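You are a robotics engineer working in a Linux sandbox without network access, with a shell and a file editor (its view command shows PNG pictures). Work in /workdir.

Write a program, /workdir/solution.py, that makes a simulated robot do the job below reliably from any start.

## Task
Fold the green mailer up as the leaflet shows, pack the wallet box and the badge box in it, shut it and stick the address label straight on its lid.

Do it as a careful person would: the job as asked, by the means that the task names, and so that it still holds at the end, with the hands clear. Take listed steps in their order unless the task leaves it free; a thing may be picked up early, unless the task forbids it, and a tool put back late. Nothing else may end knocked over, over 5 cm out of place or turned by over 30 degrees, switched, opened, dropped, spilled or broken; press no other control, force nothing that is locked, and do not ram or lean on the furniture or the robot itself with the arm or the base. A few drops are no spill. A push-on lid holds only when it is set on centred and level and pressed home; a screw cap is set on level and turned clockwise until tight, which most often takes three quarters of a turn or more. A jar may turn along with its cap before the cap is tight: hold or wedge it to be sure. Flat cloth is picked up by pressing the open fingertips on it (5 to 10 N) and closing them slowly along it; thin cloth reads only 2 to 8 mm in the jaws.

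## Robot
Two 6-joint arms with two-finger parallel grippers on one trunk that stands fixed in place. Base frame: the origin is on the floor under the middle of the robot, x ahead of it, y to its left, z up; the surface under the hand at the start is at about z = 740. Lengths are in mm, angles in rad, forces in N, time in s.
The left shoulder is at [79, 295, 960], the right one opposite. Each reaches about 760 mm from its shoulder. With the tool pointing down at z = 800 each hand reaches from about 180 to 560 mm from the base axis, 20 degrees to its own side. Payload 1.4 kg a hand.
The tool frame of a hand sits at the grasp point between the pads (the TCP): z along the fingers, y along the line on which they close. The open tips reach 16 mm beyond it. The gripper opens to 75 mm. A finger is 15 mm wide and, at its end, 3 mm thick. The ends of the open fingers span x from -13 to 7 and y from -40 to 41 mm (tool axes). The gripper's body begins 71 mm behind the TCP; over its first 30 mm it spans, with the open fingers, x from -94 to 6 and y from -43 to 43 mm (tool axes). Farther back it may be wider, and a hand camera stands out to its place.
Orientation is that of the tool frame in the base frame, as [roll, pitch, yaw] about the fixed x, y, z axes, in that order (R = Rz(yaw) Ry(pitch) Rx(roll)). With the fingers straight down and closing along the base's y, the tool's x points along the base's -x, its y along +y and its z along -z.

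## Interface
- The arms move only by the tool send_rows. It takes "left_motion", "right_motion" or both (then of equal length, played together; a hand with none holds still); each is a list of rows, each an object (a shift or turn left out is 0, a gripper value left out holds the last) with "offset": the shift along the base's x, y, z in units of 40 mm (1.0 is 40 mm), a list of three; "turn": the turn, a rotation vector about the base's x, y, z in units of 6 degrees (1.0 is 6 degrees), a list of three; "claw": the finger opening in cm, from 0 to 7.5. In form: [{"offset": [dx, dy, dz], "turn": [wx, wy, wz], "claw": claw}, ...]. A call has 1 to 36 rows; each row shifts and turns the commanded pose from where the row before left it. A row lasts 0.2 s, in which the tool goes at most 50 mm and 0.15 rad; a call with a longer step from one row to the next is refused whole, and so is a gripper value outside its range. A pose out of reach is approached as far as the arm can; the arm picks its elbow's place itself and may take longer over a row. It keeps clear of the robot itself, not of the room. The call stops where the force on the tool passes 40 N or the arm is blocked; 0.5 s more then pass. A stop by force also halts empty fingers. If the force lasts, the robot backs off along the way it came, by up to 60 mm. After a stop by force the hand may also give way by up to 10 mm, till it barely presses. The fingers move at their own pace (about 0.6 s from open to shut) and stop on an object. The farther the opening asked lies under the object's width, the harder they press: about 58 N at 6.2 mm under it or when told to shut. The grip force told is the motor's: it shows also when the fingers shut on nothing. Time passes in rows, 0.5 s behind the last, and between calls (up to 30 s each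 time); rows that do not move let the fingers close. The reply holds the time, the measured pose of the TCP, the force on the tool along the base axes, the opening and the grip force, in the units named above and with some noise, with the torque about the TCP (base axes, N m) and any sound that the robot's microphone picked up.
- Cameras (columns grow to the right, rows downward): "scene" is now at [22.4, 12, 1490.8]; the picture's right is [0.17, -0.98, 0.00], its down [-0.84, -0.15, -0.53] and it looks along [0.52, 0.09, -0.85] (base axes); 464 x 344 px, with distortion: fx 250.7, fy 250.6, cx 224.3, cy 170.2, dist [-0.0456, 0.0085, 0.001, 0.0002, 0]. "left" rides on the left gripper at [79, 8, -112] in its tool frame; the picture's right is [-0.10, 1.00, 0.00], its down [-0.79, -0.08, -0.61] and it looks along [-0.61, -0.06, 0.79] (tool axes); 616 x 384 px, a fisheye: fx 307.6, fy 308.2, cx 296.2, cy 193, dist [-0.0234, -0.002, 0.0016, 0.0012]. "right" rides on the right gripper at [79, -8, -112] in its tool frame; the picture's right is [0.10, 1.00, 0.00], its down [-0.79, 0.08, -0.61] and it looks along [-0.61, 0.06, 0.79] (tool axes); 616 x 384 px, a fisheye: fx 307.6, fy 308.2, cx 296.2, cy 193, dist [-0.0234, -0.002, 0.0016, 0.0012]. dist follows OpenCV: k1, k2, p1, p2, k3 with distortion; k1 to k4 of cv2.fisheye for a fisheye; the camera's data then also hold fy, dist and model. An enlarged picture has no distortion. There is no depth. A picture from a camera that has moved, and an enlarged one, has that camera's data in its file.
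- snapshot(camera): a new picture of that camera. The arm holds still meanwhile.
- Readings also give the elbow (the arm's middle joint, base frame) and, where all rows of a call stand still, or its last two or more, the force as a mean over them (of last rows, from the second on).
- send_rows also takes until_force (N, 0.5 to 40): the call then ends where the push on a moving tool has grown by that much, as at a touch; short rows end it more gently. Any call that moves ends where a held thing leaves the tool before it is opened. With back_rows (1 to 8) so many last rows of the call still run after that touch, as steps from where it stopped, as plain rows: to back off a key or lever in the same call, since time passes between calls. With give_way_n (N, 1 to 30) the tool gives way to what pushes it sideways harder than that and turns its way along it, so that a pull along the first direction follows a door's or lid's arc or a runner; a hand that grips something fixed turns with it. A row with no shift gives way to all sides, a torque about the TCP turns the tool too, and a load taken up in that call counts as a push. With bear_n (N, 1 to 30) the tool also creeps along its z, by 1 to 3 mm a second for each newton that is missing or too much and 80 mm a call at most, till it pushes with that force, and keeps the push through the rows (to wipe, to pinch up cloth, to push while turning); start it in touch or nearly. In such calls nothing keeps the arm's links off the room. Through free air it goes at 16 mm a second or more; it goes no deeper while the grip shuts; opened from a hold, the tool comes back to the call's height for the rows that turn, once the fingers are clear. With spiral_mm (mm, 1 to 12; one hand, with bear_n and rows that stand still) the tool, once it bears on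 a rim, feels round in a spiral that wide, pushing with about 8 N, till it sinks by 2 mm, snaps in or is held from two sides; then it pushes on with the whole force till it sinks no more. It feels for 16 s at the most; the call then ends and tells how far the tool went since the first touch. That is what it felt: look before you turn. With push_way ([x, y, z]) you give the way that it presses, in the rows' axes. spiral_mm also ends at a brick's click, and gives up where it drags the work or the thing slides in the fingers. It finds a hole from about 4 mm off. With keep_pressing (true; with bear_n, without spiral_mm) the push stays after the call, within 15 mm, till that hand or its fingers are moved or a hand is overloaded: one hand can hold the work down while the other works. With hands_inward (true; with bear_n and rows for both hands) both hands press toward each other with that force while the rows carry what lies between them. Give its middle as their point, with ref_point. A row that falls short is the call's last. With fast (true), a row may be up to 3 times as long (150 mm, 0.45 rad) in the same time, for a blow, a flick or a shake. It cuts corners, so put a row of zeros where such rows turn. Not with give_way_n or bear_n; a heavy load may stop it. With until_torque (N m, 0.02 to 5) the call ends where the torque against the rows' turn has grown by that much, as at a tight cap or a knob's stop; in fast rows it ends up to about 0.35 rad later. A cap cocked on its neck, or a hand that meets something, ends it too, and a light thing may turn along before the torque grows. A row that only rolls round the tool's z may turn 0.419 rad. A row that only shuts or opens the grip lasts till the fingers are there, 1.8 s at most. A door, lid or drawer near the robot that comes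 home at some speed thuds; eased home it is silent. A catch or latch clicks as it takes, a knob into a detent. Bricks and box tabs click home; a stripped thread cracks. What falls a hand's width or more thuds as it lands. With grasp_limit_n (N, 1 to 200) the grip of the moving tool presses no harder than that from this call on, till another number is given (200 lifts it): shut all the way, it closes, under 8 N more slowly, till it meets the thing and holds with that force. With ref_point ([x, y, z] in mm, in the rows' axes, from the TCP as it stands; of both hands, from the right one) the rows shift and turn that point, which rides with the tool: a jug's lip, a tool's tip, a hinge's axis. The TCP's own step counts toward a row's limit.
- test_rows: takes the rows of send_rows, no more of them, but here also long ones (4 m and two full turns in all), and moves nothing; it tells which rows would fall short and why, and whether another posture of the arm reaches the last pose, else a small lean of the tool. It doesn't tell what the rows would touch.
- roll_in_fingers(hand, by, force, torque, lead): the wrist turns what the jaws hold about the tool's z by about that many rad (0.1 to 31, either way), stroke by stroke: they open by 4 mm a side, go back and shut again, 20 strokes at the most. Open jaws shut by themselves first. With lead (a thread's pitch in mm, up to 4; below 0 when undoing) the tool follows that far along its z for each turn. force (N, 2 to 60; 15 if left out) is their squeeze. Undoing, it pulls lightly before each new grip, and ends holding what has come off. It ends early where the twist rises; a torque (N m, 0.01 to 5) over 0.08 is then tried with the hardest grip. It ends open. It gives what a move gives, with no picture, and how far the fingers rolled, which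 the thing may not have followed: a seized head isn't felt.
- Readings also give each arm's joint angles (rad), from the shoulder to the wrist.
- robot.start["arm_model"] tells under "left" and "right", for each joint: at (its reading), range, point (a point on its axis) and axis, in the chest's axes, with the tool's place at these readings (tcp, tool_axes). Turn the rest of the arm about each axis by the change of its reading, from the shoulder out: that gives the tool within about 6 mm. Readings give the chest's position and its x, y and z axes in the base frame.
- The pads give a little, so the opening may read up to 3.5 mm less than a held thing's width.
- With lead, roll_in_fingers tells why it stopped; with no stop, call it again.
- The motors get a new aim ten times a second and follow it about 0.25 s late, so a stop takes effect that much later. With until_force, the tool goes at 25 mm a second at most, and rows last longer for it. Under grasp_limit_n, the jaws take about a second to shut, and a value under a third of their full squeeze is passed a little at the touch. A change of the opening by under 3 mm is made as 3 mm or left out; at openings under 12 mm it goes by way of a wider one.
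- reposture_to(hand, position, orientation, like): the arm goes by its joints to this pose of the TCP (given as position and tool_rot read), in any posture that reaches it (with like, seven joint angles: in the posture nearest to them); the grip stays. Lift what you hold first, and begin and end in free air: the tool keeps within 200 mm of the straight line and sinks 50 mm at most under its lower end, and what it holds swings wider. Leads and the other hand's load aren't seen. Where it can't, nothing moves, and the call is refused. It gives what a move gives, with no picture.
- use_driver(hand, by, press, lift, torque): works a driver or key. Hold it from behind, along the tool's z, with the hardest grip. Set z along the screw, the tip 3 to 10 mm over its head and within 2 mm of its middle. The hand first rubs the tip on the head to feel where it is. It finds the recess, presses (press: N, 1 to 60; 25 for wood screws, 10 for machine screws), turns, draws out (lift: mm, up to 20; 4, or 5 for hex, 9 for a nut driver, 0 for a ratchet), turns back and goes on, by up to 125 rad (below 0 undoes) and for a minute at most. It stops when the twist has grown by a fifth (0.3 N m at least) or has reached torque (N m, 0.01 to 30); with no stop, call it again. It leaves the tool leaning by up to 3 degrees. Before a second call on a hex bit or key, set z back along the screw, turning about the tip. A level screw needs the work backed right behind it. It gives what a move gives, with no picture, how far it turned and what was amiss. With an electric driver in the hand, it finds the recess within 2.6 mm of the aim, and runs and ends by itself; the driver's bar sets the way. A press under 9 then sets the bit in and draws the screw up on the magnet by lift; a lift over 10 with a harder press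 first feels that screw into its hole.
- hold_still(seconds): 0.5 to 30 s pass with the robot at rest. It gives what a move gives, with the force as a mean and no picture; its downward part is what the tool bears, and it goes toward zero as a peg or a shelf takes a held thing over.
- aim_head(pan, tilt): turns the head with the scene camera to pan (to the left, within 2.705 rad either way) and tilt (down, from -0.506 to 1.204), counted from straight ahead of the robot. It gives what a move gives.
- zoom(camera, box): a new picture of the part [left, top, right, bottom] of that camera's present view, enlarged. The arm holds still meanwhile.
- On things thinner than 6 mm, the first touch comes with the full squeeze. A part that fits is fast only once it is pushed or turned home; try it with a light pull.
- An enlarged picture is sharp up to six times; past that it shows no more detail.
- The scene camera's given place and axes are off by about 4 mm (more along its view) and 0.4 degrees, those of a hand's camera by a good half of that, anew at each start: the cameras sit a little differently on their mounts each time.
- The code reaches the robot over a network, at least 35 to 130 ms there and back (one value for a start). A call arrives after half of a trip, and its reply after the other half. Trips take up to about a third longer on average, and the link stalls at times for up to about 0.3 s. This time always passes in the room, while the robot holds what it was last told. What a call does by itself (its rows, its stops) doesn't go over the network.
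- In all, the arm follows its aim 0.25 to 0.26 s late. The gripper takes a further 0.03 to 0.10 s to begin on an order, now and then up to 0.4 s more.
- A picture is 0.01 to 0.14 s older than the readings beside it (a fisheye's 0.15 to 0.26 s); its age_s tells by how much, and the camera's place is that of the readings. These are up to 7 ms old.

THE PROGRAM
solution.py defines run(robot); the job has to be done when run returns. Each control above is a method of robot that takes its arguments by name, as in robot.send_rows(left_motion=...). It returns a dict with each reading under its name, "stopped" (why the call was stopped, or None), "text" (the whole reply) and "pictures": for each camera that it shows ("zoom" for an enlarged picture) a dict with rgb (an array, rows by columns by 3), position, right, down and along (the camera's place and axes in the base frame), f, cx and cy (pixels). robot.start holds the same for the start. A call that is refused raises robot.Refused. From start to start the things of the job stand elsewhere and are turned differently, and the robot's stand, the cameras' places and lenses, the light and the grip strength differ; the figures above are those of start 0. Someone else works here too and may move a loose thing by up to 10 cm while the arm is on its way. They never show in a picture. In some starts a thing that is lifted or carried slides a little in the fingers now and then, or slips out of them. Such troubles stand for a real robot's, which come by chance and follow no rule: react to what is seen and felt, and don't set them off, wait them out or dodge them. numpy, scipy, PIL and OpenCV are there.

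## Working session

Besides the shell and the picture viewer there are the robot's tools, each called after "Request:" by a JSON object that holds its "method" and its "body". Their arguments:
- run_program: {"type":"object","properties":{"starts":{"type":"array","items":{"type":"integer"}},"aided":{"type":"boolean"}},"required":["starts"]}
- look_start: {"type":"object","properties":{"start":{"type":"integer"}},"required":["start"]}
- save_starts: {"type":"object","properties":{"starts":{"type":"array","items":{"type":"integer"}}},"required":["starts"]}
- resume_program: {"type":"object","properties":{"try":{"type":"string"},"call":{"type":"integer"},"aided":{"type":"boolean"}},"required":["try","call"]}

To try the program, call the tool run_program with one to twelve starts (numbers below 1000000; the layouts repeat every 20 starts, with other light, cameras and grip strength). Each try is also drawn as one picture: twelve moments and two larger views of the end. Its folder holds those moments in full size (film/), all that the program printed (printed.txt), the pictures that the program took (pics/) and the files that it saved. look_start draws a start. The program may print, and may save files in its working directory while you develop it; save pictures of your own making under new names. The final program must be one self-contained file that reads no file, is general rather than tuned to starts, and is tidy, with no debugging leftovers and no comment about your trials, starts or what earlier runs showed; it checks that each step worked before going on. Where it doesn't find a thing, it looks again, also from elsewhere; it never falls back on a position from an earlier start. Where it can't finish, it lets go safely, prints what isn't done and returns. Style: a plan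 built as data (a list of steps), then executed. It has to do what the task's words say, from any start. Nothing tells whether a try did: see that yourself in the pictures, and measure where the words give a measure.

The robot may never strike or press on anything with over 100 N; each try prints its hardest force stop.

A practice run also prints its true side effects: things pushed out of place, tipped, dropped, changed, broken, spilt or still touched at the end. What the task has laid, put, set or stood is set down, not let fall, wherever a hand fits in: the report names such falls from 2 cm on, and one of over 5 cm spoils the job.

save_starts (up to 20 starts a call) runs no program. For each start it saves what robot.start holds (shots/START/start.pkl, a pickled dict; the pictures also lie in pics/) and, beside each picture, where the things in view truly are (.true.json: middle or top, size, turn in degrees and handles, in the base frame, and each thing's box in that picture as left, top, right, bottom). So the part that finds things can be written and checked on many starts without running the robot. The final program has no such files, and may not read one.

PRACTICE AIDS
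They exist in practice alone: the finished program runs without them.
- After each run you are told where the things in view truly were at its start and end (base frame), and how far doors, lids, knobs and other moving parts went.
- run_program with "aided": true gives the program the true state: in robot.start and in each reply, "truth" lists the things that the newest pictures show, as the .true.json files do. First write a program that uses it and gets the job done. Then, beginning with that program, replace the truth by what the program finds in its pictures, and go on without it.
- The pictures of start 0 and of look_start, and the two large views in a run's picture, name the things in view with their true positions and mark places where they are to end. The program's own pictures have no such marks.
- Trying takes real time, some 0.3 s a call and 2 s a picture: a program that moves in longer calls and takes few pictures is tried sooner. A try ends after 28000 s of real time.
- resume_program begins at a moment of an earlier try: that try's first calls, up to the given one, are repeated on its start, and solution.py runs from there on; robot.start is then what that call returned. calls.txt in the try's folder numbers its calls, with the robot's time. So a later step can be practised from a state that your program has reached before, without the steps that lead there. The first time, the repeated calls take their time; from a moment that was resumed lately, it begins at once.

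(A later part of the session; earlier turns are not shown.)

```bash
cd /workdir; ls dev tools; wc dev/*.py | tail -30
```

```text
dev:
a_core.py
a_core_v1.py
b_blank.py
c_model.py
c_sight.py
c_things.py
cal_dev.py
d_hands.py
d_look.py
dbg.py
e1.py
e10.py
e11.py
e12.py
e13.py
e14.py
e15.py
e16.py
e17.py
e18.py
e19.py
e2.py
e20.py
e21.py
e22.py
e23.py
e24.py
e25.py
e26.py
e27.py
e28.py
e29.py
e3.py
e30.py
e31.py
e32.py
e33.py
e34.py
e35.py
e36.py
e37.py
e38.py
e4.py
e40.py
e41.py
e42.py
e43.py
e5.py
e6.py
e7.py
e8.py
e9.py
e_fold.py
e_move.py
f_pack.py
g_label.py
h_plan.py
kin0.py
lib0.py
old_bear.py
old_clamp.py
variant.txt
x_dev.py
x_help.py

tools:
b.sh
build.sh
calfit.py
calgls.py
calmodel.py
ck.py
cl.sh
cr.py
cs.py
dry.py
dry2.py
env.py
fric.py
full.py
geom.py
l.sh
lab.py
m.sh
mont.py
rect.py
s.sh
t.sh
t3.py
t4.py
t5.py
tab.py
tint.py
    10     22    522 dev/e31.py
     7     17    354 dev/e32.py
     5      9    156 dev/e33.py
    15     45   1101 dev/e34.py
    16     44   1067 dev/e35.py
    19     51   1341 dev/e36.py
    22     61   1858 dev/e37.py
    23     78   1371 dev/e38.py
    51    128   3141 dev/e4.py
     1      3     26 dev/e40.py
    42    219   2587 dev/e41.py
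    51    276   3236 dev/e42.py
    38    128   1990 dev/e43.py
    30     66   2025 dev/e5.py
    36     71   2134 dev/e6.py
    34     81   1934 dev/e7.py
    25     51   1475 dev/e8.py
    24     60   1540 dev/e9.py
   365   2810  20399 dev/e_fold.py
   149   1107   8566 dev/e_move.py
   225   1719  13193 dev/f_pack.py
   123    790   6612 dev/g_label.py
   125    694   5716 dev/h_plan.py
    29     80   1904 dev/kin0.py
    55    179   2930 dev/lib0.py
    66    551   4089 dev/old_bear.py
    13     83    653 dev/old_clamp.py
   120    449   6568 dev/x_dev.py
    27     90   1831 dev/x_help.py
  4161  22508 221115 total
```

```bash
cd /workdir; cat dev/e_fold.py
```

```text
# ---------------------------------------------------------------- folding

def reach_of(panel):
    """How far a panel reaches from its crease."""
    _, outline, at, out = PANELS[panel]
    return ((outline - at[:2]) @ out[:2]).max()


class Straddle:
    """The jaws set across a crease. Places are given outward from the crease and above the table."""

    def __init__(self, mailer, panel, station, lean, face):
        _, _, at, out = PANELS[panel]
        along = np.cross(out, UP)
        self.rot = mailer.place[:3, :3] @ turn(out, lean) @ pointing(face=face * along)
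        self.foot, self.out = carry(mailer.place, at * (1, 1, 0) + station * np.abs(along)), mailer.way(out)
        self.inner, self.reach = -np.sign(self.rot[:, 1] @ self.out), reach_of(panel)

    def tool(self, outward, height, roll, width):
        """The pose with the inner fingertip at a place and the hand rolled inward by so many degrees."""
        rot = turn(np.cross(self.out, UP), roll) @ self.rot
        place = self.foot + outward * self.out + (height + 5.5 * abs(rot[2, 0])) * UP
        return holding(rot, TIP + (0, self.inner * width / 2, 0), place)


def straddles(hands, side, panel, stations, path, shapes=None, touched=(*PANELS, "table"), other=None):
    """The ways to set the jaws across a crease, each with its ease, the best first."""
    ways = [Straddle(hands.mailer, panel, station, lean, face)
            for station in stations for lean in range(-50, 51, 10) for face in (1, -1)]
    tools, widths = np.array([[mark.tool for mark in path(way)] for way in ways]), [m.claw for m in path(ways[0])]
    scores = hands.rate(side, tools, widths, shapes, touched, other)
    merit = np.minimum(scores, 1.1) + [-0.6 * way.rot[2, 2] for way in ways]
    return [(merit[i], scores[i], ways[i]) for i in np.argsort(-merit)]


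BEHIND = 7


def crease_path(way, roll):
    return [Mark(way.tool(-BEHIND, CARD + up, r, 70), 70) for up, r in ((30, 6), (0, -2), (0, roll / 2), (0, roll), (30, roll))]


def crease(hands, side, way, roll, spare):
    """Press behind the crease with one fingertip, feel for the panel's edge with the other and roll it up.

    A first short stroke lifts the edge off the table. The jaws are to span the panel and so much to spare."""
    rig, arm, behind = hands.rig, hands.arms[side], BEHIND
    wide, tight = min(way.reach + 18, 75), way.reach - 12

    def set_at(tilt, width, claw=None, rows=1, force=20):
        tool = way.tool(-behind, CARD, tilt, width)
        return Mark(tool, claw, -min(force, strongest(arm, tool)) * UP - 0.1 * force * way.out, rows)

    def set_down():
        rig.move({side: [way.tool(-behind, CARD + 8, 6, wide)]}, step=12)
        rig.settle(side, 2.5, 2)
        rig.move({side: [set_at(6, wide, rows=2, force=3), set_at(6, wide, rows=4)]}, step=8)

    def catches(tilt):
        rig.move({side: [set_at(tilt + 2, wide, wide, 3), set_at(tilt, wide, rows=2),
                         set_at(tilt, way.reach + 5, tight, 9)]}, slips=1, grasp_limit_n=5)
        return arm.width > tight + 3

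    def roll_up(tilt, angle, seconds):
        rig.move({side: [set_at(r, arm.width) for r in np.linspace(tilt, angle, 5)]}, step=7, slips=1, grasp_limit_n=6)
        kept = arm.width > tight + 5
        rig.wait(seconds if kept else 0.5)
        rig.move({side: [Mark(arm.aim, 75, 0.6 * arm.wanted), set_at(angle, 75, rows=2, force=0)]
                  + [Mark(way.tool(-behind, CARD + 8, r, wide), wide) for r in np.linspace(angle, 6, 4)]}, step=15, slips=1)
        return kept

    hands.travel(side, way.tool(-behind, CARD + 28, 6, wide), wide)
    tilt = 3.5
    for angle, seconds in ((20, 2), (roll, 9), (roll, 9), (roll, 9)):
        set_down()
        tilt = next((tilt for tilt in np.arange(tilt, -6, -1.5) if catches(tilt)), None)
        if tilt is None or not catches(tilt - 2):
            raise Trouble("the fingertip doesn't find the edge of the card")
        astray = arm.width - way.reach - spare
        if roll_up(tilt - 2, angle, seconds) and angle == roll and astray < 3:
            return
        behind -= np.clip(0.8 * astray, -4, 4)
        tilt -= angle == roll


def lift_edge(hands, panel, stations, roll, spare=4):
    """Bend a flat panel up far enough for a finger to get under it. The outer fingertip has to stay on the table."""
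    options = []
    for side in SIDES:
        for merit, score, way in straddles(hands, side, panel, stations, lambda way: crease_path(way, roll))[:12]:
            force = np.mean([strongest(hands.arms[side], mark.tool).clip(0, 22) for mark in crease_path(way, roll)[1:4:2]])
            inside = (way.foot[0] + 70 * way.out[0] - hands.near - 10) / 20
            options.append((merit + force / 11 + min(inside, 1), min(score, inside, (force - 12) / 8), side, way))
    _, score, side, way = max(options, key=lambda option: option[0])
    hands.need(score, f"get under the {panel}")
    hands.draw_back(OTHER[side])
    crease(hands, side, way, roll, spare)
    hands.rig.move({side: [way.tool(-BEHIND, 45, 6, 75)]})
    hands.mailer = hands.mailer.folded({panel: 0.5 * roll})


def push(hands, side, stages, spots, what, seconds=9, back=1, width=0):
    """One hand holds the base down while the other pushes through the stages, waits, and goes part of the way back."""
    holder, shapes = OTHER[side], [stage.mailer for stage in stages]
    tools, score = hands.lay_out(side, stages)
    hold, room = hands.find_hold(holder, spots, shapes, filling(hands.arms[side], tools), width)
    if room < 0.8:
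        hold, room = hands.find_hold(holder, spots, shapes, np.array([[*stage.tip, 25] for stage in stages]), width)
        tools, score = hands.lay_out(side, stages, filling(hands.arms[holder], hold.tool, width))
    hands.need(min(score, room), what)
    hold_down(hands, holder, hold)
    hands.travel(side, tools[0])
    hands.rig.move({side: [Mark(tool, force=1.5 * stage.way) for tool, stage in zip(tools[1:-back], stages[1:])]}, step=9)
    hands.rig.wait(seconds)
    hands.rig.move({side: list(tools[-back:])}, step=15)
    hands.mailer = stages[-1].mailer


def on_panel(mailer, angles, panel, x, y, off=0.0, **more):
    """The stage in which the fingertips push on a panel's outer face, or stand off from it."""
    shape = mailer.folded(angles)
    return Stage(shape.at(panel, x, y, -off), shape.way(UP, panel), shape, **more)


def hold_down(hands, side, hold):
    """Press the mailer down with a hand, unless it does so there already."""
    arm = hands.arms[side]
    pressing = np.linalg.norm(arm.wanted) > 5
    if not pressing or np.linalg.norm(gap(arm.aim, hold.tool)) > 0.01:
        if pressing:
            hands.let_go(side)
        if ease(arm, raised(hold.tool, 25)[None], hold.claw, [], other=hands.filled(OTHER[side]))[0] < 1:
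            hands.draw_back(OTHER[side])
        hands.press(side, hold)


# For each wall: the tab by which it is swung, where that is pinched, the slants to try, and the push per 100 degrees.
SWINGS = {"back wall": ("wing", (96, 168), np.arange(-15, 46, 7.5), 2.4),
          "front wall": ("front ear", (98, -84), -np.arange(15, 61, 7.5), 2.4)}


def plan_swing(hands, side, wall, end):
    """The best way in which a hand goes to a tab, swings the wall over to an angle and back, and leaves."""
    m, way = hands.mailer, WAY[side]
    tab, (x, y), slants, _ = SWINGS[wall]
    tab, start, fingers = f"{side} {tab}", max(m.angles[wall], 5), turn(UP, way * slants) @ (-way, 0, 0)
    grasps = np.concatenate([hand((way * x, y, CARD / 2), fingers, face * np.cross(fingers, UP)) for face in (1, -1)])
    shapes = [m.folded({wall: a, "lid": 0, tab: 0}) for a in np.r_[np.linspace(start, end, 8), 0.8 * end, 0.6 * end]]
    bends = [(first, middle, last) for first in ((20, 30, 40) if start < 30 else m.angles[tab] + np.array([0, 10, 20]))
             for middle in (0, -10) + (10,) * (wall == "back wall") for last in (-10, -20, -30)]
    swings = np.concatenate([
        np.stack([shape.folded({tab: np.interp(shape.angles[wall], (start, 88, 142), bend)}).frames[tab] @ grasps
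                  for shape in shapes], 1) for bend in bends])
    rots, spot = swings[:, :1, :3, :3], m.at(tab, way * x, y)
    lowest = spot[2] - np.abs(rots[..., 2, :2]) @ (5.5, 20.5)
    astride = holding(rots, TIP, spot + np.maximum(TABLE + 3 - lowest, 0)[..., None] * UP)
    outside = pose(-38 * unit(rots[..., 2] * (1, 1, 0))) @ astride
    paths = np.concatenate([raised(outside, 25), outside, astride, swings, swings[:, -1:] @ pose((0, 0, -55))], 1)
    scores = np.minimum(hands.rate(side, paths[:, :2], 36), hands.rate(
        side, paths[:, 1:], [36, 36] + [0] * 10 + [30], [m, m, *shapes, shapes[-1]], (tab, PANELS[tab][0])))
    best = (np.minimum(scores, 1.1) - np.linspace(0, 0.05, len(scores))).argmax()
    return scores[best], paths[best], shapes


def swing_wall(hands, wall):
    """Pinch a tab that stands off the table and swing its wall far over, so that it springs back to nearly upright."""
    tab, (x, y) = SWINGS[wall][:2]
    sides = [side for side in SIDES if hands.mailer.at(f"{side} {tab}", WAY[side] * x, y)[2] > TABLE + 7] or ["left"]
    for end in (142, 134, 125, 105, 80):
        score, path, shapes, side = max(((*plan_swing(hands, side, wall, end), side) for side in sides), key=lambda plan: plan[0])
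        if score > 0.5:
            break
    hold, room = hands.find_hold(OTHER[side], on_side_wall(-WAY[side]), shapes, filling(hands.arms[side], path), 66)
    hands.need(min(score, room, (end - 70) / 72, (end - hands.mailer.angles[wall] / 0.6) / 25), f"swing the {wall} up")
    hold_down(hands, OTHER[side], hold)
    hands.travel(side, path[0], claw=36)
    lifts = [Mark(tool, force=(0.5 + SWINGS[wall][3] * shape.angles[wall] / 100) * shape.way(UP, wall))
             for tool, shape in zip(path[4:-3], shapes[1:])]
    hands.rig.move({side: [path[1], path[2], Mark(path[3], 0, rows=5), *lifts]}, step=9, grasp_limit_n=45)
    hands.rig.wait(10)
    hands.rig.move({side: [*path[-3:-1], Mark(path[-2], 30, rows=3), path[-1]]}, step=12)
    hands.mailer = shapes[-1]


def on_side_wall(way):
    return [(way * x, y) for x, y in ((165, 0), (175, 0), (187, 0))]


def fold_ear(hands, side, end):
    m, ear, way, sign = hands.mailer, f"{side} {end} ear", WAY[side], -1 if end == "front" else 1
    start = m.angles[ear]
    steps = [(start, 18), (start, 2)] + [(a, 0) for a in (30, 60, 85, 105, 125) if a > start + 10] + [(105, 4), (75, 18)]
    reached = np.maximum.accumulate([a for a, _ in steps])
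    wall = f"{end} wall"
    stages = [on_panel(m, {ear: a, wall: m.angles[wall] - np.interp(a, (85, 125), (0, 6))}, ear,
                       way * 116, sign * np.interp(far, (30, 85, 125), (67, 72, 67)), off)
              for (a, off), far in zip(steps, reached)]
    spots = [(-way * x, y) for x in (25, 45, 5) for y in (0, -20, 20)]
    push(hands, side, stages, spots, f"fold the {ear}", back=2)


def bear_on_ears(hands, side):
    """Lay the open fingers on both ears of a side and draw them down and together, which stands the walls upright.

    The front wall gets there first; the hand then slides down its ear, so that the back one stays under load."""
    m, way, ears = hands.mailer, WAY[side], [f"{side} front ear", f"{side} back ear"]
    upright = {"front wall": 92, "back wall": 92, f"{side} wing": -15} | {ear: max(m.angles[ear], 84) for ear in ears}
    shapes = [m.folded({name: m.angles[name] + (angle - m.angles[name]) * t for name, angle in upright.items()})
              for t in (0, 0, 0, 1, 1)]
    ends = np.array([[shape.at(ear, way * 109, y) for ear, y in zip(ears, (-103.4, 103.4))] for shape in shapes])
    widths = np.minimum(np.linalg.norm(ends[:, 1] - ends[:, 0], axis=1) - (8, 8, 8, 8, 20), 75)
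    places = ends.mean(1) + m.way([(0, -1, 22), (0, -1, 0), (0, -1, 0), (0, 2, 0), (0, 8, -3)])
    leans = [(45, 1, (-12, 0, 7.5)), (35, 1, (-7, 0, 13))] + [(lean, face, TIP) for lean in (0, 15) for face in (1, -1)]
    paths = np.array([holding(m.place[:3, :3] @ turn((0, 1, 0), way * lean) @ pointing(face=(-way * face, 0, 0)),
                              edge, places) for lean, face, edge in leans])
    scores = hands.rate(side, paths, widths, shapes, ears, hands.filled(OTHER[side]))
    best = (np.minimum(scores, 0.8) - np.linspace(0, 0.2, len(leans))).argmax()
    hands.need(scores[best], "stand the walls up")
    forces = np.minimum((5, 14, 14, 14), strongest(hands.arms[side], paths[best, -1]))
    hands.travel(side, paths[best, 0], widths[0])
    hands.rig.move({side: [Mark(tool, width, -force * UP, 4, True)
                           for tool, width, force in zip(paths[best, 1:], widths[1:], forces)]}, step=6, slips=2, grasp_limit_n=30)
    hands.mailer = shapes[-1].folded({f"{side} wing": m.angles[f"{side} wing"]})


# The way of the jaws that close a side. Each mark holds the inner fingertip's place (outward from the outer wall's
# crease and above the table), the hand's tilt, the opening, and the push downward and inward.
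WALL_UNDER = [(140, 16, 50, 0, 0, 0), (127, 7, 50, 0, 0, 0), (108, 7, 50, 0, 0, 0), (104, 20, 50, 0, 0, 0),
              (97, 39, 50, 0, 0, 0), (72, 56, 48, 20, 0, 0), (40, 72, 46, 44, 0, 0.5), (10, 76, 46, 50, 0, 1.5)]
# A push just above the wall's top, so that it is this that folds, and not the inner wall.
WALL_OVER = [(-3, 75, 46, 50, 0, 3), (-10, 73, 46, 48, 2, 4), (-15, 69, 48, 44, 4.5, 3.5), (-18, 65, 50, 42, 6, 2),
             (-22, 70, 48, 42, 1, 0)]
WALL_BEHIND = [(75, 85, 48, 20, 0, 0), (62, 44, 48, 20, 0, 0), (38, 56, 48, 30, 0, 0.5), (12, 67, 46, 44, 0, 1.5)]
# The flat of the finger folds the wall's top as far as it goes; its spring then drives the tab down into the slot.
WALL_IRON = [(-24, 68, 48, 42, 1, 2), (-21, 62, 55, 39, 3, 2), (-21, 56, 55, 39, 6, 2), (-21, 50, 55, 39, 18, 2),
             (-22, 48, 55, 41, 22, 1)]
WALL_DOWN = [(-28, 52, 35, 37, 2, 2), (-33, 40, 10, 35, 2, 1), (-33, 28, 0, 35, 3, 0), (-22, 22, 0, 24, 2, 0),
             (-14, 18, 0, 16, 2, 0), (-8.5, 14, 0, 0, 3, 0)]
WALL_AGAIN = [(-11, 13, 0, 14, 1, 0), (-8.5, 12, 0, 0, 3, 0)]
WALL_UP = [(-14, 13, 0, 16, 0, 0), (-25, 24, 0, 27, 0, 1), (-35, 46, 12, 38, 0, 2), (-37, 63, 32, 46, 0, 2)]
WALL_OFF = [(-22, 58, 55, 41, 0, 0), (-22, 74, 55, 58, 0, 0), (8, 105, 50, 58, 0, 0)]


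def wall_marks(way, path, hardest=0):
    return [Mark(way.tool(x, z, -tilt, width or 10), width, -min(down, hardest) * UP - inward * way.out,
                 1 + 2 * bool(down), bool(width)) for x, z, tilt, width, down, inward in path]


def side_walls(side):
    return [f"{side} {name}" for name in ("outer wall", "wall top", "inner wall")]


def closed_side(side):
    return (*side_walls(side), f"{side} front ear", f"{side} back ear")


def tuck_ears(hands, side):
    """Push both ears of a side far in with the open fingers, or they would jam the rising wall."""
    m, way, ears = hands.mailer, WAY[side], [f"{side} front ear", f"{side} back ear"]
    start = min(m.angles[ear] for ear in ears)
    moments = [(start, start - 25, 30), (start, start - 15, 0), (90, 90, 0), (115, 115, 0), (140, 140, 0), (90, 80, 0), (85, 70, 30)]
    shapes = [m.folded(dict.fromkeys(ears, angle)) for angle, _, _ in moments]
    ends = np.array([[m.folded({ear: angle}).at(ear, way * 114, y, -4) + height * UP for ear, y in zip(ears, (-72, 72))]
                     for _, angle, height in moments])
    widths = np.linalg.norm(ends[:, 1] - ends[:, 0], axis=1).clip(30, 55) - 2
    paths = np.array([holding(m.place[:3, :3] @ turn((1, 0, 0), slant) @ turn((0, 1, 0), way * lean)
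                              @ pointing(face=(way * face, 0, 0)), TIP, ends.mean(1))
                      for slant in (0, 6) for lean, face in ((46, 1), (40, 1), (35, -1), (45, -1), (25, -1))])
    scores = hands.rate(side, paths, widths, shapes, ears, hands.filled(OTHER[side]))
    best = (np.minimum(scores, 0.8) - np.linspace(0, 0.1, len(paths))).argmax()
    hands.need(scores[best], f"push the {side} ears in")
    marks = [Mark(tool, width, m.way((-way * push, 0, 0)), gradual=True)
             for tool, width, push in zip(paths[best], widths, (0, 0, 1, 2, 3, 0, 0))]
    hands.travel(side, marks[0].tool, widths[0])
    hands.rig.move({side: marks[1:5]}, step=8, grasp_limit_n=25)
    hands.rig.wait(9)
    hands.rig.move({side: marks[5:]}, step=8)
    hands.mailer = shapes[-1]


def on_wall_top(mailer, side):
    """Poses that bear on the top of a closed side wall: with the fingers' sloping edge, and then with their tips."""
    way = WAY[side]
    leans = [(45, 1, (-12, 0, 7.5)), (35, 1, (-7, 0, 13))] + [(lean, face, TIP) for lean in (15, 0) for face in (1, -1)]
    return np.array([holding(mailer.place[:3, :3] @ turn(UP, yaw) @ turn((0, 1, 0), way * lean)
                             @ pointing(face=(-way * face, 0, 0)), edge, mailer.at("base", way * 78, -7, 62))
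                     for lean, face, edge in leans for yaw in (0, -25, 25)])


def wall_hold(hands, side, other):
    """The best pose in which to bear on a closed side wall, and its ease."""
    tools = on_wall_top(hands.mailer, side)
    scores = hands.rate(side, np.stack([raised(tools, 25), tools], 1), 0, touched=closed_side(side), other=other)
    best = (np.minimum(scores, 0.8) - np.linspace(0, 0.2, len(scores))).argmax()
    return Mark(tools[best], 0), scores[best]


def squared(side):
    return dict.fromkeys((*closed_side(side), "front wall", "back wall"), 89)


def close_side(hands, side):
    """Close a side, which is done when its tab has clicked. A wall that stays upright only lacks a push on its top."""
    rig, rise = hands.rig, hands.mailer.angles[f"{side} outer wall"]
    if rise < 35:
        rig.heard = ""
    elif rise > 80 and "click" not in rig.heard:
        hold, room = wall_hold(hands, side, None)
        hands.need(room, f"press on the {side} wall")
        hands.draw_back(OTHER[side])
        hands.press(side, hold, 15)
        hands.let_go(side)
    try:
        if "click" not in rig.heard:
            roll_wall(hands, side)
    finally:
        if "click" in rig.heard:
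            hands.mailer = hands.mailer.folded(squared(side))
            hands.latched |= set(squared(side))


def roll_wall(hands, side):
    """Raise a side wall, fold it over the ears and squeeze it till its tab clicks into the floor."""
    m, rig, holder, walls = hands.mailer, hands.rig, OTHER[side], side_walls(side)
    flat_yet = m.angles[walls[0]] < 35
    rise = (WALL_UNDER if flat_yet else WALL_BEHIND) + WALL_OVER
    shut, whole = m.folded(squared(side) | {f"{side} wing": -15}), rise + WALL_IRON + WALL_DOWN + WALL_OFF
    spots = [(-WAY[side] * x, y) for x in (25, 10, 40, 55) for y in (0, -20, 20)]
    shapes, options = [m] * (len(rise) - 6) + [shut] * (len(whole) - len(rise) + 6), []
    second = m.angles[f"{holder} outer wall"] > 80
    for _, score, way in straddles(hands, side, walls[0], (0, -10, 10), lambda way: wall_marks(way, whole),
                                      shapes, (*closed_side(side), "table", "base"))[:8]:
        marks = wall_marks(way, whole[len(rise) - 7:])
        filled = np.vstack([filling(hands.arms[side], *mark[:2]) for mark in marks])
        hold, room = wall_hold(hands, holder, filled) if second else hands.find_hold(holder, spots, [m], filled)
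        hardest = 1.1 * strongest(hands.arms[side], wall_marks(way, WALL_IRON)[-1].tool)
        options.append((min(score, room, (hardest - 14) / 7, 0.9), -len(options), way, hardest, hold))
        if options[-1][0] >= 0.9:
            break
    score, _, way, hardest, hold = max(options, key=lambda option: option[:2])
    hands.need(score, f"close the {side} side")

    def go(path, step=6):
        rig.move({side: wall_marks(way, path, hardest)}, step=step, slips=5, grasp_limit_n=30)

    hands.draw_back(side)
    hands.press(holder, hold, 17 if second else 24)
    if second and flat_yet:
        tuck_ears(hands, side)
    hands.travel(side, *wall_marks(way, rise)[0][:2])
    go(rise[1:], 8)
    if not second:
        hands.mailer = m.folded(dict(zip(walls, (90, 40, 45))))
        hands.let_go(holder)
        bear_on_ears(hands, holder)
    go(WALL_IRON)
    for _ in range(3):
        if "click" in rig.heard:
            break
        rig.wait(9)
        go(WALL_DOWN + 2 * WALL_AGAIN + WALL_UP + WALL_IRON)
    go(WALL_OFF, 10)
    hands.mailer = hands.mailer.folded(dict(zip(walls, (55, 50, 65))))
```

```bash
cd /workdir; cat dev/d_hands.py dev/h_plan.py
```

```text
# ---------------------------------------------------------------- the hands at work

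ROTATIONS = all_rotations()
OTHER = {"left": "right", "right": "left"}
ENOUGH = 0.05


class Stage(NamedTuple):
    """A moment of a push: where the fingertips are, the way they push, and the mailer's shape then."""
    tip: np.ndarray
    way: np.ndarray
    mailer: Mailer
    touched: tuple = ()
    fit: object = None


class Hands:
    """Finds poses and ways for the hands that keep clear of what is on the table."""

    def __init__(self, rig, mailer=None):
        self.rig, self.arms, self.mailer, self.things = rig, rig.arms, mailer, {}
        self.floor, self.room, self.latched = CARD, AMPLE, set()
        self.near = self.left = self.label = self.pinch = None

    def need(self, room, what):
        self.room = min(self.room, room)
        if room < ENOUGH:
            raise Trouble(f"there is no room to {what}")

    def solids(self, mailer=None):
        mailer, things = mailer or self.mailer, list(self.things.values())
        if mailer is None:
            return things
        return mailer.solids() + [block("base", mailer.place @ pose((0, 12, 0)), (85, 52, self.floor))] * (self.floor > CARD) + things

    def filled(self, side):
        arm = self.arms[side]
        return filling(arm, arm.aim, arm.width)

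    def home(self, side):
        return hand((265, 455 * self.arms[side].sign, 960))

    def travel(self, side, goal, claw=0.0):
        """Through free air to a pose, by way of poses above the start and the goal if need be."""
        arm = self.arms[side]
        stops = [arm.aim, goal, self.home(side)]
        for end in (arm.aim, goal):
            stops += [raised(end, h) for h in (40, 90, 160)] + [end @ pose((0, 0, -d)) for d in (40, 90)]
            stops += [pose(d) @ end for d in ((0, 80 * arm.sign, 30), (-60, 0, 50), (0, 130 * arm.sign, 120))]
        stops += [hand((x, y * arm.sign, z), (lean, -lean * arm.sign, -1), (-1, arm.sign, 0))
                  for x, y, z, lean in ((300, 220, 920, 0.2), (330, 120, 1000, 0.6), (430, 280, 920, 0.5))]
        q, room = arm.solve(np.array(stops))
        q = q[(room > 0.08) | (np.arange(len(q)) < 2)]
        solids, other = self.solids(), self.filled(OTHER[side])

        def toll(first, second, count):
            tools = arm.forward(np.linspace(q[first], q[second], count, axis=1))[0]
            scores = np.minimum(*[ease(arm, tools, width, solids, other=other) for width in (claw, arm.width)]).clip(-2)
            lengths = np.linalg.norm(np.diff(carry(tools, TIP), axis=1), axis=-1).sum(1)
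            lengths += 60 * np.abs(q[first] - q[second]).max(1)
            narrows = (scores[:, [0, -1]].min(1) - scores.min(1)) * (scores.min(1) < 1.3)
            return 40 + lengths * (1 + 30 * np.exp(-4 * scores).mean(1)) + 1500 * narrows

        costs, checked = np.zeros((len(q), len(q))), set()
        costs[np.triu_indices(len(q), 1)] = toll(*np.triu_indices(len(q), 1), 7)
        while True:
            before, route = dijkstra(costs, directed=False, indices=1, return_predecessors=True)[1], [0]
            while route[-1] != 1:
                route.append(before[route[-1]])
            fresh = {tuple(sorted(leg)) for leg in zip(route, route[1:])} - checked
            if not fresh:
                break
            checked |= fresh
            first, second = np.array(list(fresh)).T
            costs[first, second] = toll(first, second, 50)
        marks = []
        for a, b in zip(q[route], q[route[1:]]):
            count = int(np.abs(b - a).max() / 0.085) + 2
            marks += [Mark(tool) for tool in arm.forward(np.linspace(a, b, count)[1:])[0]]
            marks.append(marks[-1])
        marks[len(marks) // 3] = marks[len(marks) // 3]._replace(claw=claw)
        arm.load = np.zeros(6)
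        self.rig.move({side: marks}, step=45)
        arm.learn_friction()

    def draw_back(self, *sides):
        for side in sides or SIDES:
            if np.linalg.norm(gap(self.arms[side].aim, self.home(side))[:3]) > 30:
                self.travel(side, self.home(side))

    def clear(self, upset=False):
        """Let go of the mailer and take both hands out of the way. After an upset, any hand may still hold it."""
        for side in sorted(SIDES, key=lambda side: np.linalg.norm(self.arms[side].wanted)) * 3:
            arm = self.arms[side]
            try:
                if arm.tip()[2] < TABLE + 190 and (upset or np.linalg.norm(arm.wanted) > 0.5):
                    keeps = not upset or arm.width > 60 or (side == "right" and self.pinch)
                    loose = Mark(arm.tool(), None if keeps else min(arm.width + 22, 75), rows=3)
                    self.rig.move({side: [loose, arm.tool() @ pose((0, 0, -45))]}, step=12)
                self.draw_back(side)
            except Trouble:
                upset = True
        for side in SIDES:
            if self.arms[side].adrift:
                self.rig.anchor(side)

    def rate(self, side, paths, widths, shapes=None, touched=(), other=None):
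        """The least ease along each of several paths (paths by moments)."""
        q, room = self.arms[side].solve(paths)
        scores = np.minimum(np.minimum(room.min(1) / 0.2, (1.2 - np.abs(np.diff(q, axis=1)).max((1, 2))) / 0.3), AMPLE)
        for i, width in enumerate(np.broadcast_to(widths, paths.shape[1])):
            left = scores > -0.3
            scores[left] = np.minimum(scores[left], ease(
                self.arms[side], paths[left, i], width, self.solids(shapes and shapes[i]), touched, True, other))
        return scores

    def lay_out(self, side, stages, other=None):
        """Poses in which the shut fingertips go through the stages, and the least ease among them."""
        tools, scores = [], []
        for stage in stages:
            reach = np.abs(stage.way @ ROTATIONS[:, :, :2]) @ (5.5, 2.5)
            tools.append(holding(ROTATIONS, TIP, stage.tip - reach[:, None] * stage.way))
            fits = np.minimum(stage.fit(ROTATIONS), AMPLE) if stage.fit else np.full(len(ROTATIONS), AMPLE)
            fits[fits > -0.5] = np.minimum(fits[fits > -0.5], ease(
                self.arms[side], tools[-1][fits > -0.5], 0, self.solids(stage.mailer), stage.touched, True, other))
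            scores.append(fits)
        chain, least = thread(np.array(scores), ROTATIONS)
        return np.array(tools)[np.arange(len(chain)), chain], least

    def find_hold(self, side, spots, shapes, other, width=0):
        """The best pose in which to press on one of some spots of the blank, and its ease.

        With a width, the two fingertips press side by side, so that the blank can't turn about them."""
        rots = ROTATIONS[ROTATIONS[:, 2, 2] < -0.45]
        if width:
            rots = np.concatenate([self.mailer.place[:3, :3] @ turn(UP, yaw) @ turn((0, 1, 0), np.arange(-50, 51, 10))
                                   @ pointing() for yaw in (0, -20, 20, 180, 160, 200)])
        arm, options = self.arms[side], []
        for x, y in spots:
            tools = hand_on(rots, self.mailer.at("base", x, y, self.floor))
            scores = ease(arm, raised(tools, 25), width, self.solids(), tips=True, other=other)
            for solids, others in [([], other)] + [(self.solids(shape), None) for shape in shapes]:
                left = scores > -0.3
                scores[left] = np.minimum(scores[left], ease(arm, tools[left], width, solids, ("base",), True, others))
            merits = np.minimum(scores, 1.3) - 0.4 * rots[:, 2, 2] - 0.04 * len(options)
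            options.append((merits.max(), Mark(tools[merits.argmax()], width), scores[merits.argmax()]))
            if merits.max() > 1.55:
                break
        return max(options, key=lambda option: option[0])[1:]

    def press(self, side, hold, force=24.0):
        """Set the fingertips down and bear on them."""
        self.travel(side, raised(hold.tool, 25), hold.claw)
        self.bear(side, hold.tool, force)

    def bear(self, side, tool, force):
        force = min(force, strongest(self.arms[side], tool))
        self.rig.move({side: [raised(tool, 6), Mark(tool, force=-2 * UP, rows=2),
                              Mark(tool, force=-force * UP, rows=5)]}, step=8)

    def let_go(self, side, height=25):
        arm = self.arms[side]
        self.rig.move({side: [Mark(arm.tool(), rows=2), raised(arm.tool(), height)]}, step=12)


class Idle:
    """A rig that only pretends to move, and sees nothing."""

    def __init__(self, rig):
        self.arms, self.scene, self.heard = copy.deepcopy(rig.arms), rig.scene, ""

    def move(self, paths, *_, **__):
        for side, path in paths.items():
            arm = self.arms[side]
            for mark in (mark if isinstance(mark, Mark) else Mark(mark) for mark in path):
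                arm.aim, arm.wanted = mark.tool, np.asarray(mark.force, float)
                arm.width = arm.width if mark.claw is None else mark.claw

    def wait(self, *_):
        pass

    def look(self, *_):
        raise Trouble("nothing is seen in a rehearsal")

    follow, settle, zoom = move, wait, look


class Rehearsal(Hands):
    """Goes through a step with the mailer at some place, moving nothing, to learn how much room it has."""

    def __init__(self, hands, place):
        vars(self).update(vars(hands), things=dict(hands.things), latched=set(hands.latched), room=AMPLE)
        self.rig, self.mailer = Idle(hands.rig), hands.mailer.moved(place)
        self.arms = self.rig.arms

    def travel(self, side, goal, claw=0.0):
        self.rig.move({side: [Mark(goal, claw)]})

    def room_for(self, act, *args):
        try:
            act(self, *args)
        except Trouble:
            pass
        return self.room


def hand_on(rots, place):
    """Poses in which the shut fingertips rest on a level surface at a place."""
    return holding(rots, TIP, place + (np.abs(rots[..., 2, :2]) @ (5.5, 2.5))[..., None] * UP)


# ---------------------------------------------------------------- the plan

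class Step(NamedTuple):
    """Something to do: the act with its arguments, and how to see and to tell that it is done.

    done gets the hands and the number of tries made; without it, a step is done once its act has gone through."""
    what: str
    act: tuple
    done: object = None
    creases: tuple = ()
    place: tuple = None
    see: tuple = ()
    tries: int = 4


def folded(least, relent=0):
    """The check that one of some creases is folded as far as given; each try lowers the demand by some degrees."""
    return lambda hands, tries: any(hands.mailer.angles[name] >= angle - relent * tries for name, angle in least.items())


def parked(name):
    return lambda hands, tries: parking(hands, name, hands.things[name].frame[:3, 3]) < 25 * (1 + tries)


def packed(name):
    return lambda hands, tries: name not in hands.things


def latched(wall):
    return lambda hands, tries: wall in hands.latched


def pressed_home(hands, tries):
    return tries > 0 and hands.mailer.angles["lid"] >= 86


def label_on_lid(hands, tries):
    return np.linalg.norm(gap(hands.label, hands.mailer.place @ ON_LID)[:3]) < 40


def make_plan():
    """The steps in groups. Within a group, a step that has come undone is done again."""
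    middle, ears = (410, 10, -90), [f"{side} {end} ear" for side in SIDES for end in ("front", "back")]
    plan = [
        [Step("find the things and where the hands truly are", (survey,))],
        [Step(f"slide the {name} aside", (park, name), parked(name), see=(find_boxes,)) for name in GOODS],
        [Step("crease the front wall", (lift_edge, "front wall", (-30, 30, -45, 45), 45),
              folded({"front wall": 18}, 1), ("front wall",), (365, 20, -80)),
         Step("crease the left wing", (lift_edge, "left wing", (14,), 40),
              folded({"left wing": 15, "back wall": 30}, 1), ("left wing",), (365, 20, -80)),
         Step("stand the back wall up", (swing_wall, "back wall"),
              folded({"back wall": 76}, 3), ("back wall", "lid", "left wing", "right wing"), (380, 20, -80))],
        [Step("stand the front wall up", (swing_wall, "front wall"),
              folded({"front wall": 82}, 3), ("front wall", "left front ear", "right front ear"), (420, 15, -100))],
        [Step(f"fold the {ear} in", (fold_ear, *ear.split()[:2]), folded({ear: 72}, 3), (ear,), (395, 10, -90)) for ear in ears]]
    for side in SIDES:
        outer, _, inner = walls = tuple(side_walls(side))
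        plan.append([
            Step(f"crease the {inner}", (lift_edge, inner, (25, -25), 33, 0.5), folded({inner: 12, outer: 15}, 1), (inner,), middle),
            Step(f"close the {side} side", (close_side, side), latched(outer), walls + tuple(ears), middle)])
    plan += [[Step(f"pack the {name}", (pack, name), packed(name), place=(385, 10, -90), see=(partial(look_for_box, name=name),))] for name in GOODS]
    bend = Step("bend the lid down", (bend_lid,), folded({"lid": 45}, 2), ("lid",), middle, (look_at_lid,))
    tuck = Step("tuck the flap in", (tuck_lid,), folded({"lid": 62}), ("lid",), middle, (look_at_lid,))
    press = Step("press the lid home", (press_lid,), pressed_home, ("lid",), middle, (look_at_lid,))
    lay = Step("lay the label on the lid", (lay_label,), label_on_lid, ("lid",), middle, (look_for_label,))
    smooth = Step("smooth the label down", (smooth_label,), None, ("lid",), middle, (look_for_label, look_at_lid))
    tabs = [Step(f"fold the {tab}", (fold_tab, side, tab), folded({tab: least, "lid": 40}, 3), (tab, "lid"), middle)
            for side, tab, least in (("right", "flap", 62), ("left", "left wing", 82), ("right", "right wing", 82))]
    return plan + [[*tabs, bend, tuck, press], [lay, smooth, bend, tuck, press._replace(done=folded({"lid": 86}))]]


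def survey(hands):
    hands.rig.move({side: [Mark(hands.home(side), 0)] * 2 for side in SIDES})
    find_blank(hands)
    calibrate(hands)
    find_label(hands)
    find_boxes(hands)


def attempt(hands, step):
    """Try a step once and look at what came of it. Tells whether its act went through."""
    before, through = hands.mailer, True
    try:
        for _ in range(4):
            if step.place is None or hands.pinch or not make_room(hands, step.place, *step.act):
                break
            hands.clear()
            look(hands)
        before = hands.mailer
        step.act[0](hands, *step.act[1:])
    except Trouble as trouble:
        print(f"Trying to {step.what}: {trouble}.")
        through = False
    hands.clear(upset=not through)
    if before is not None:
        look(hands, before, step.creases)
    for see in step.see:
        see(hands)
    return through


def execute(hands, plan):
    """Work the groups off, taking each from the plan when all its steps are done."""
    while plan:
        tries, through = dict.fromkeys((step.what for step in plan[0]), 0), set()
        while step := next((step for step in plan[0] if not (
                step.done(hands, tries[step.what]) if step.done else step.what in through)), None):
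            if tries[step.what] == step.tries:
                raise Trouble(f"{step.tries} tries to {step.what} have failed")
            tries[step.what] += 1
            if attempt(hands, step):
                through.add(step.what)
        del plan[0]


def run(robot):
    hands, plan = Hands(Rig(robot)), make_plan()
    try:
        execute(hands, plan)
        print("The mailer is packed, shut and labelled.")
    except (Trouble, robot.Refused) as trouble:
        hands.clear(upset=True)
        print(f"Stopped, as {trouble}. Not done: {'; '.join(step.what for group in plan for step in group)}.")
```

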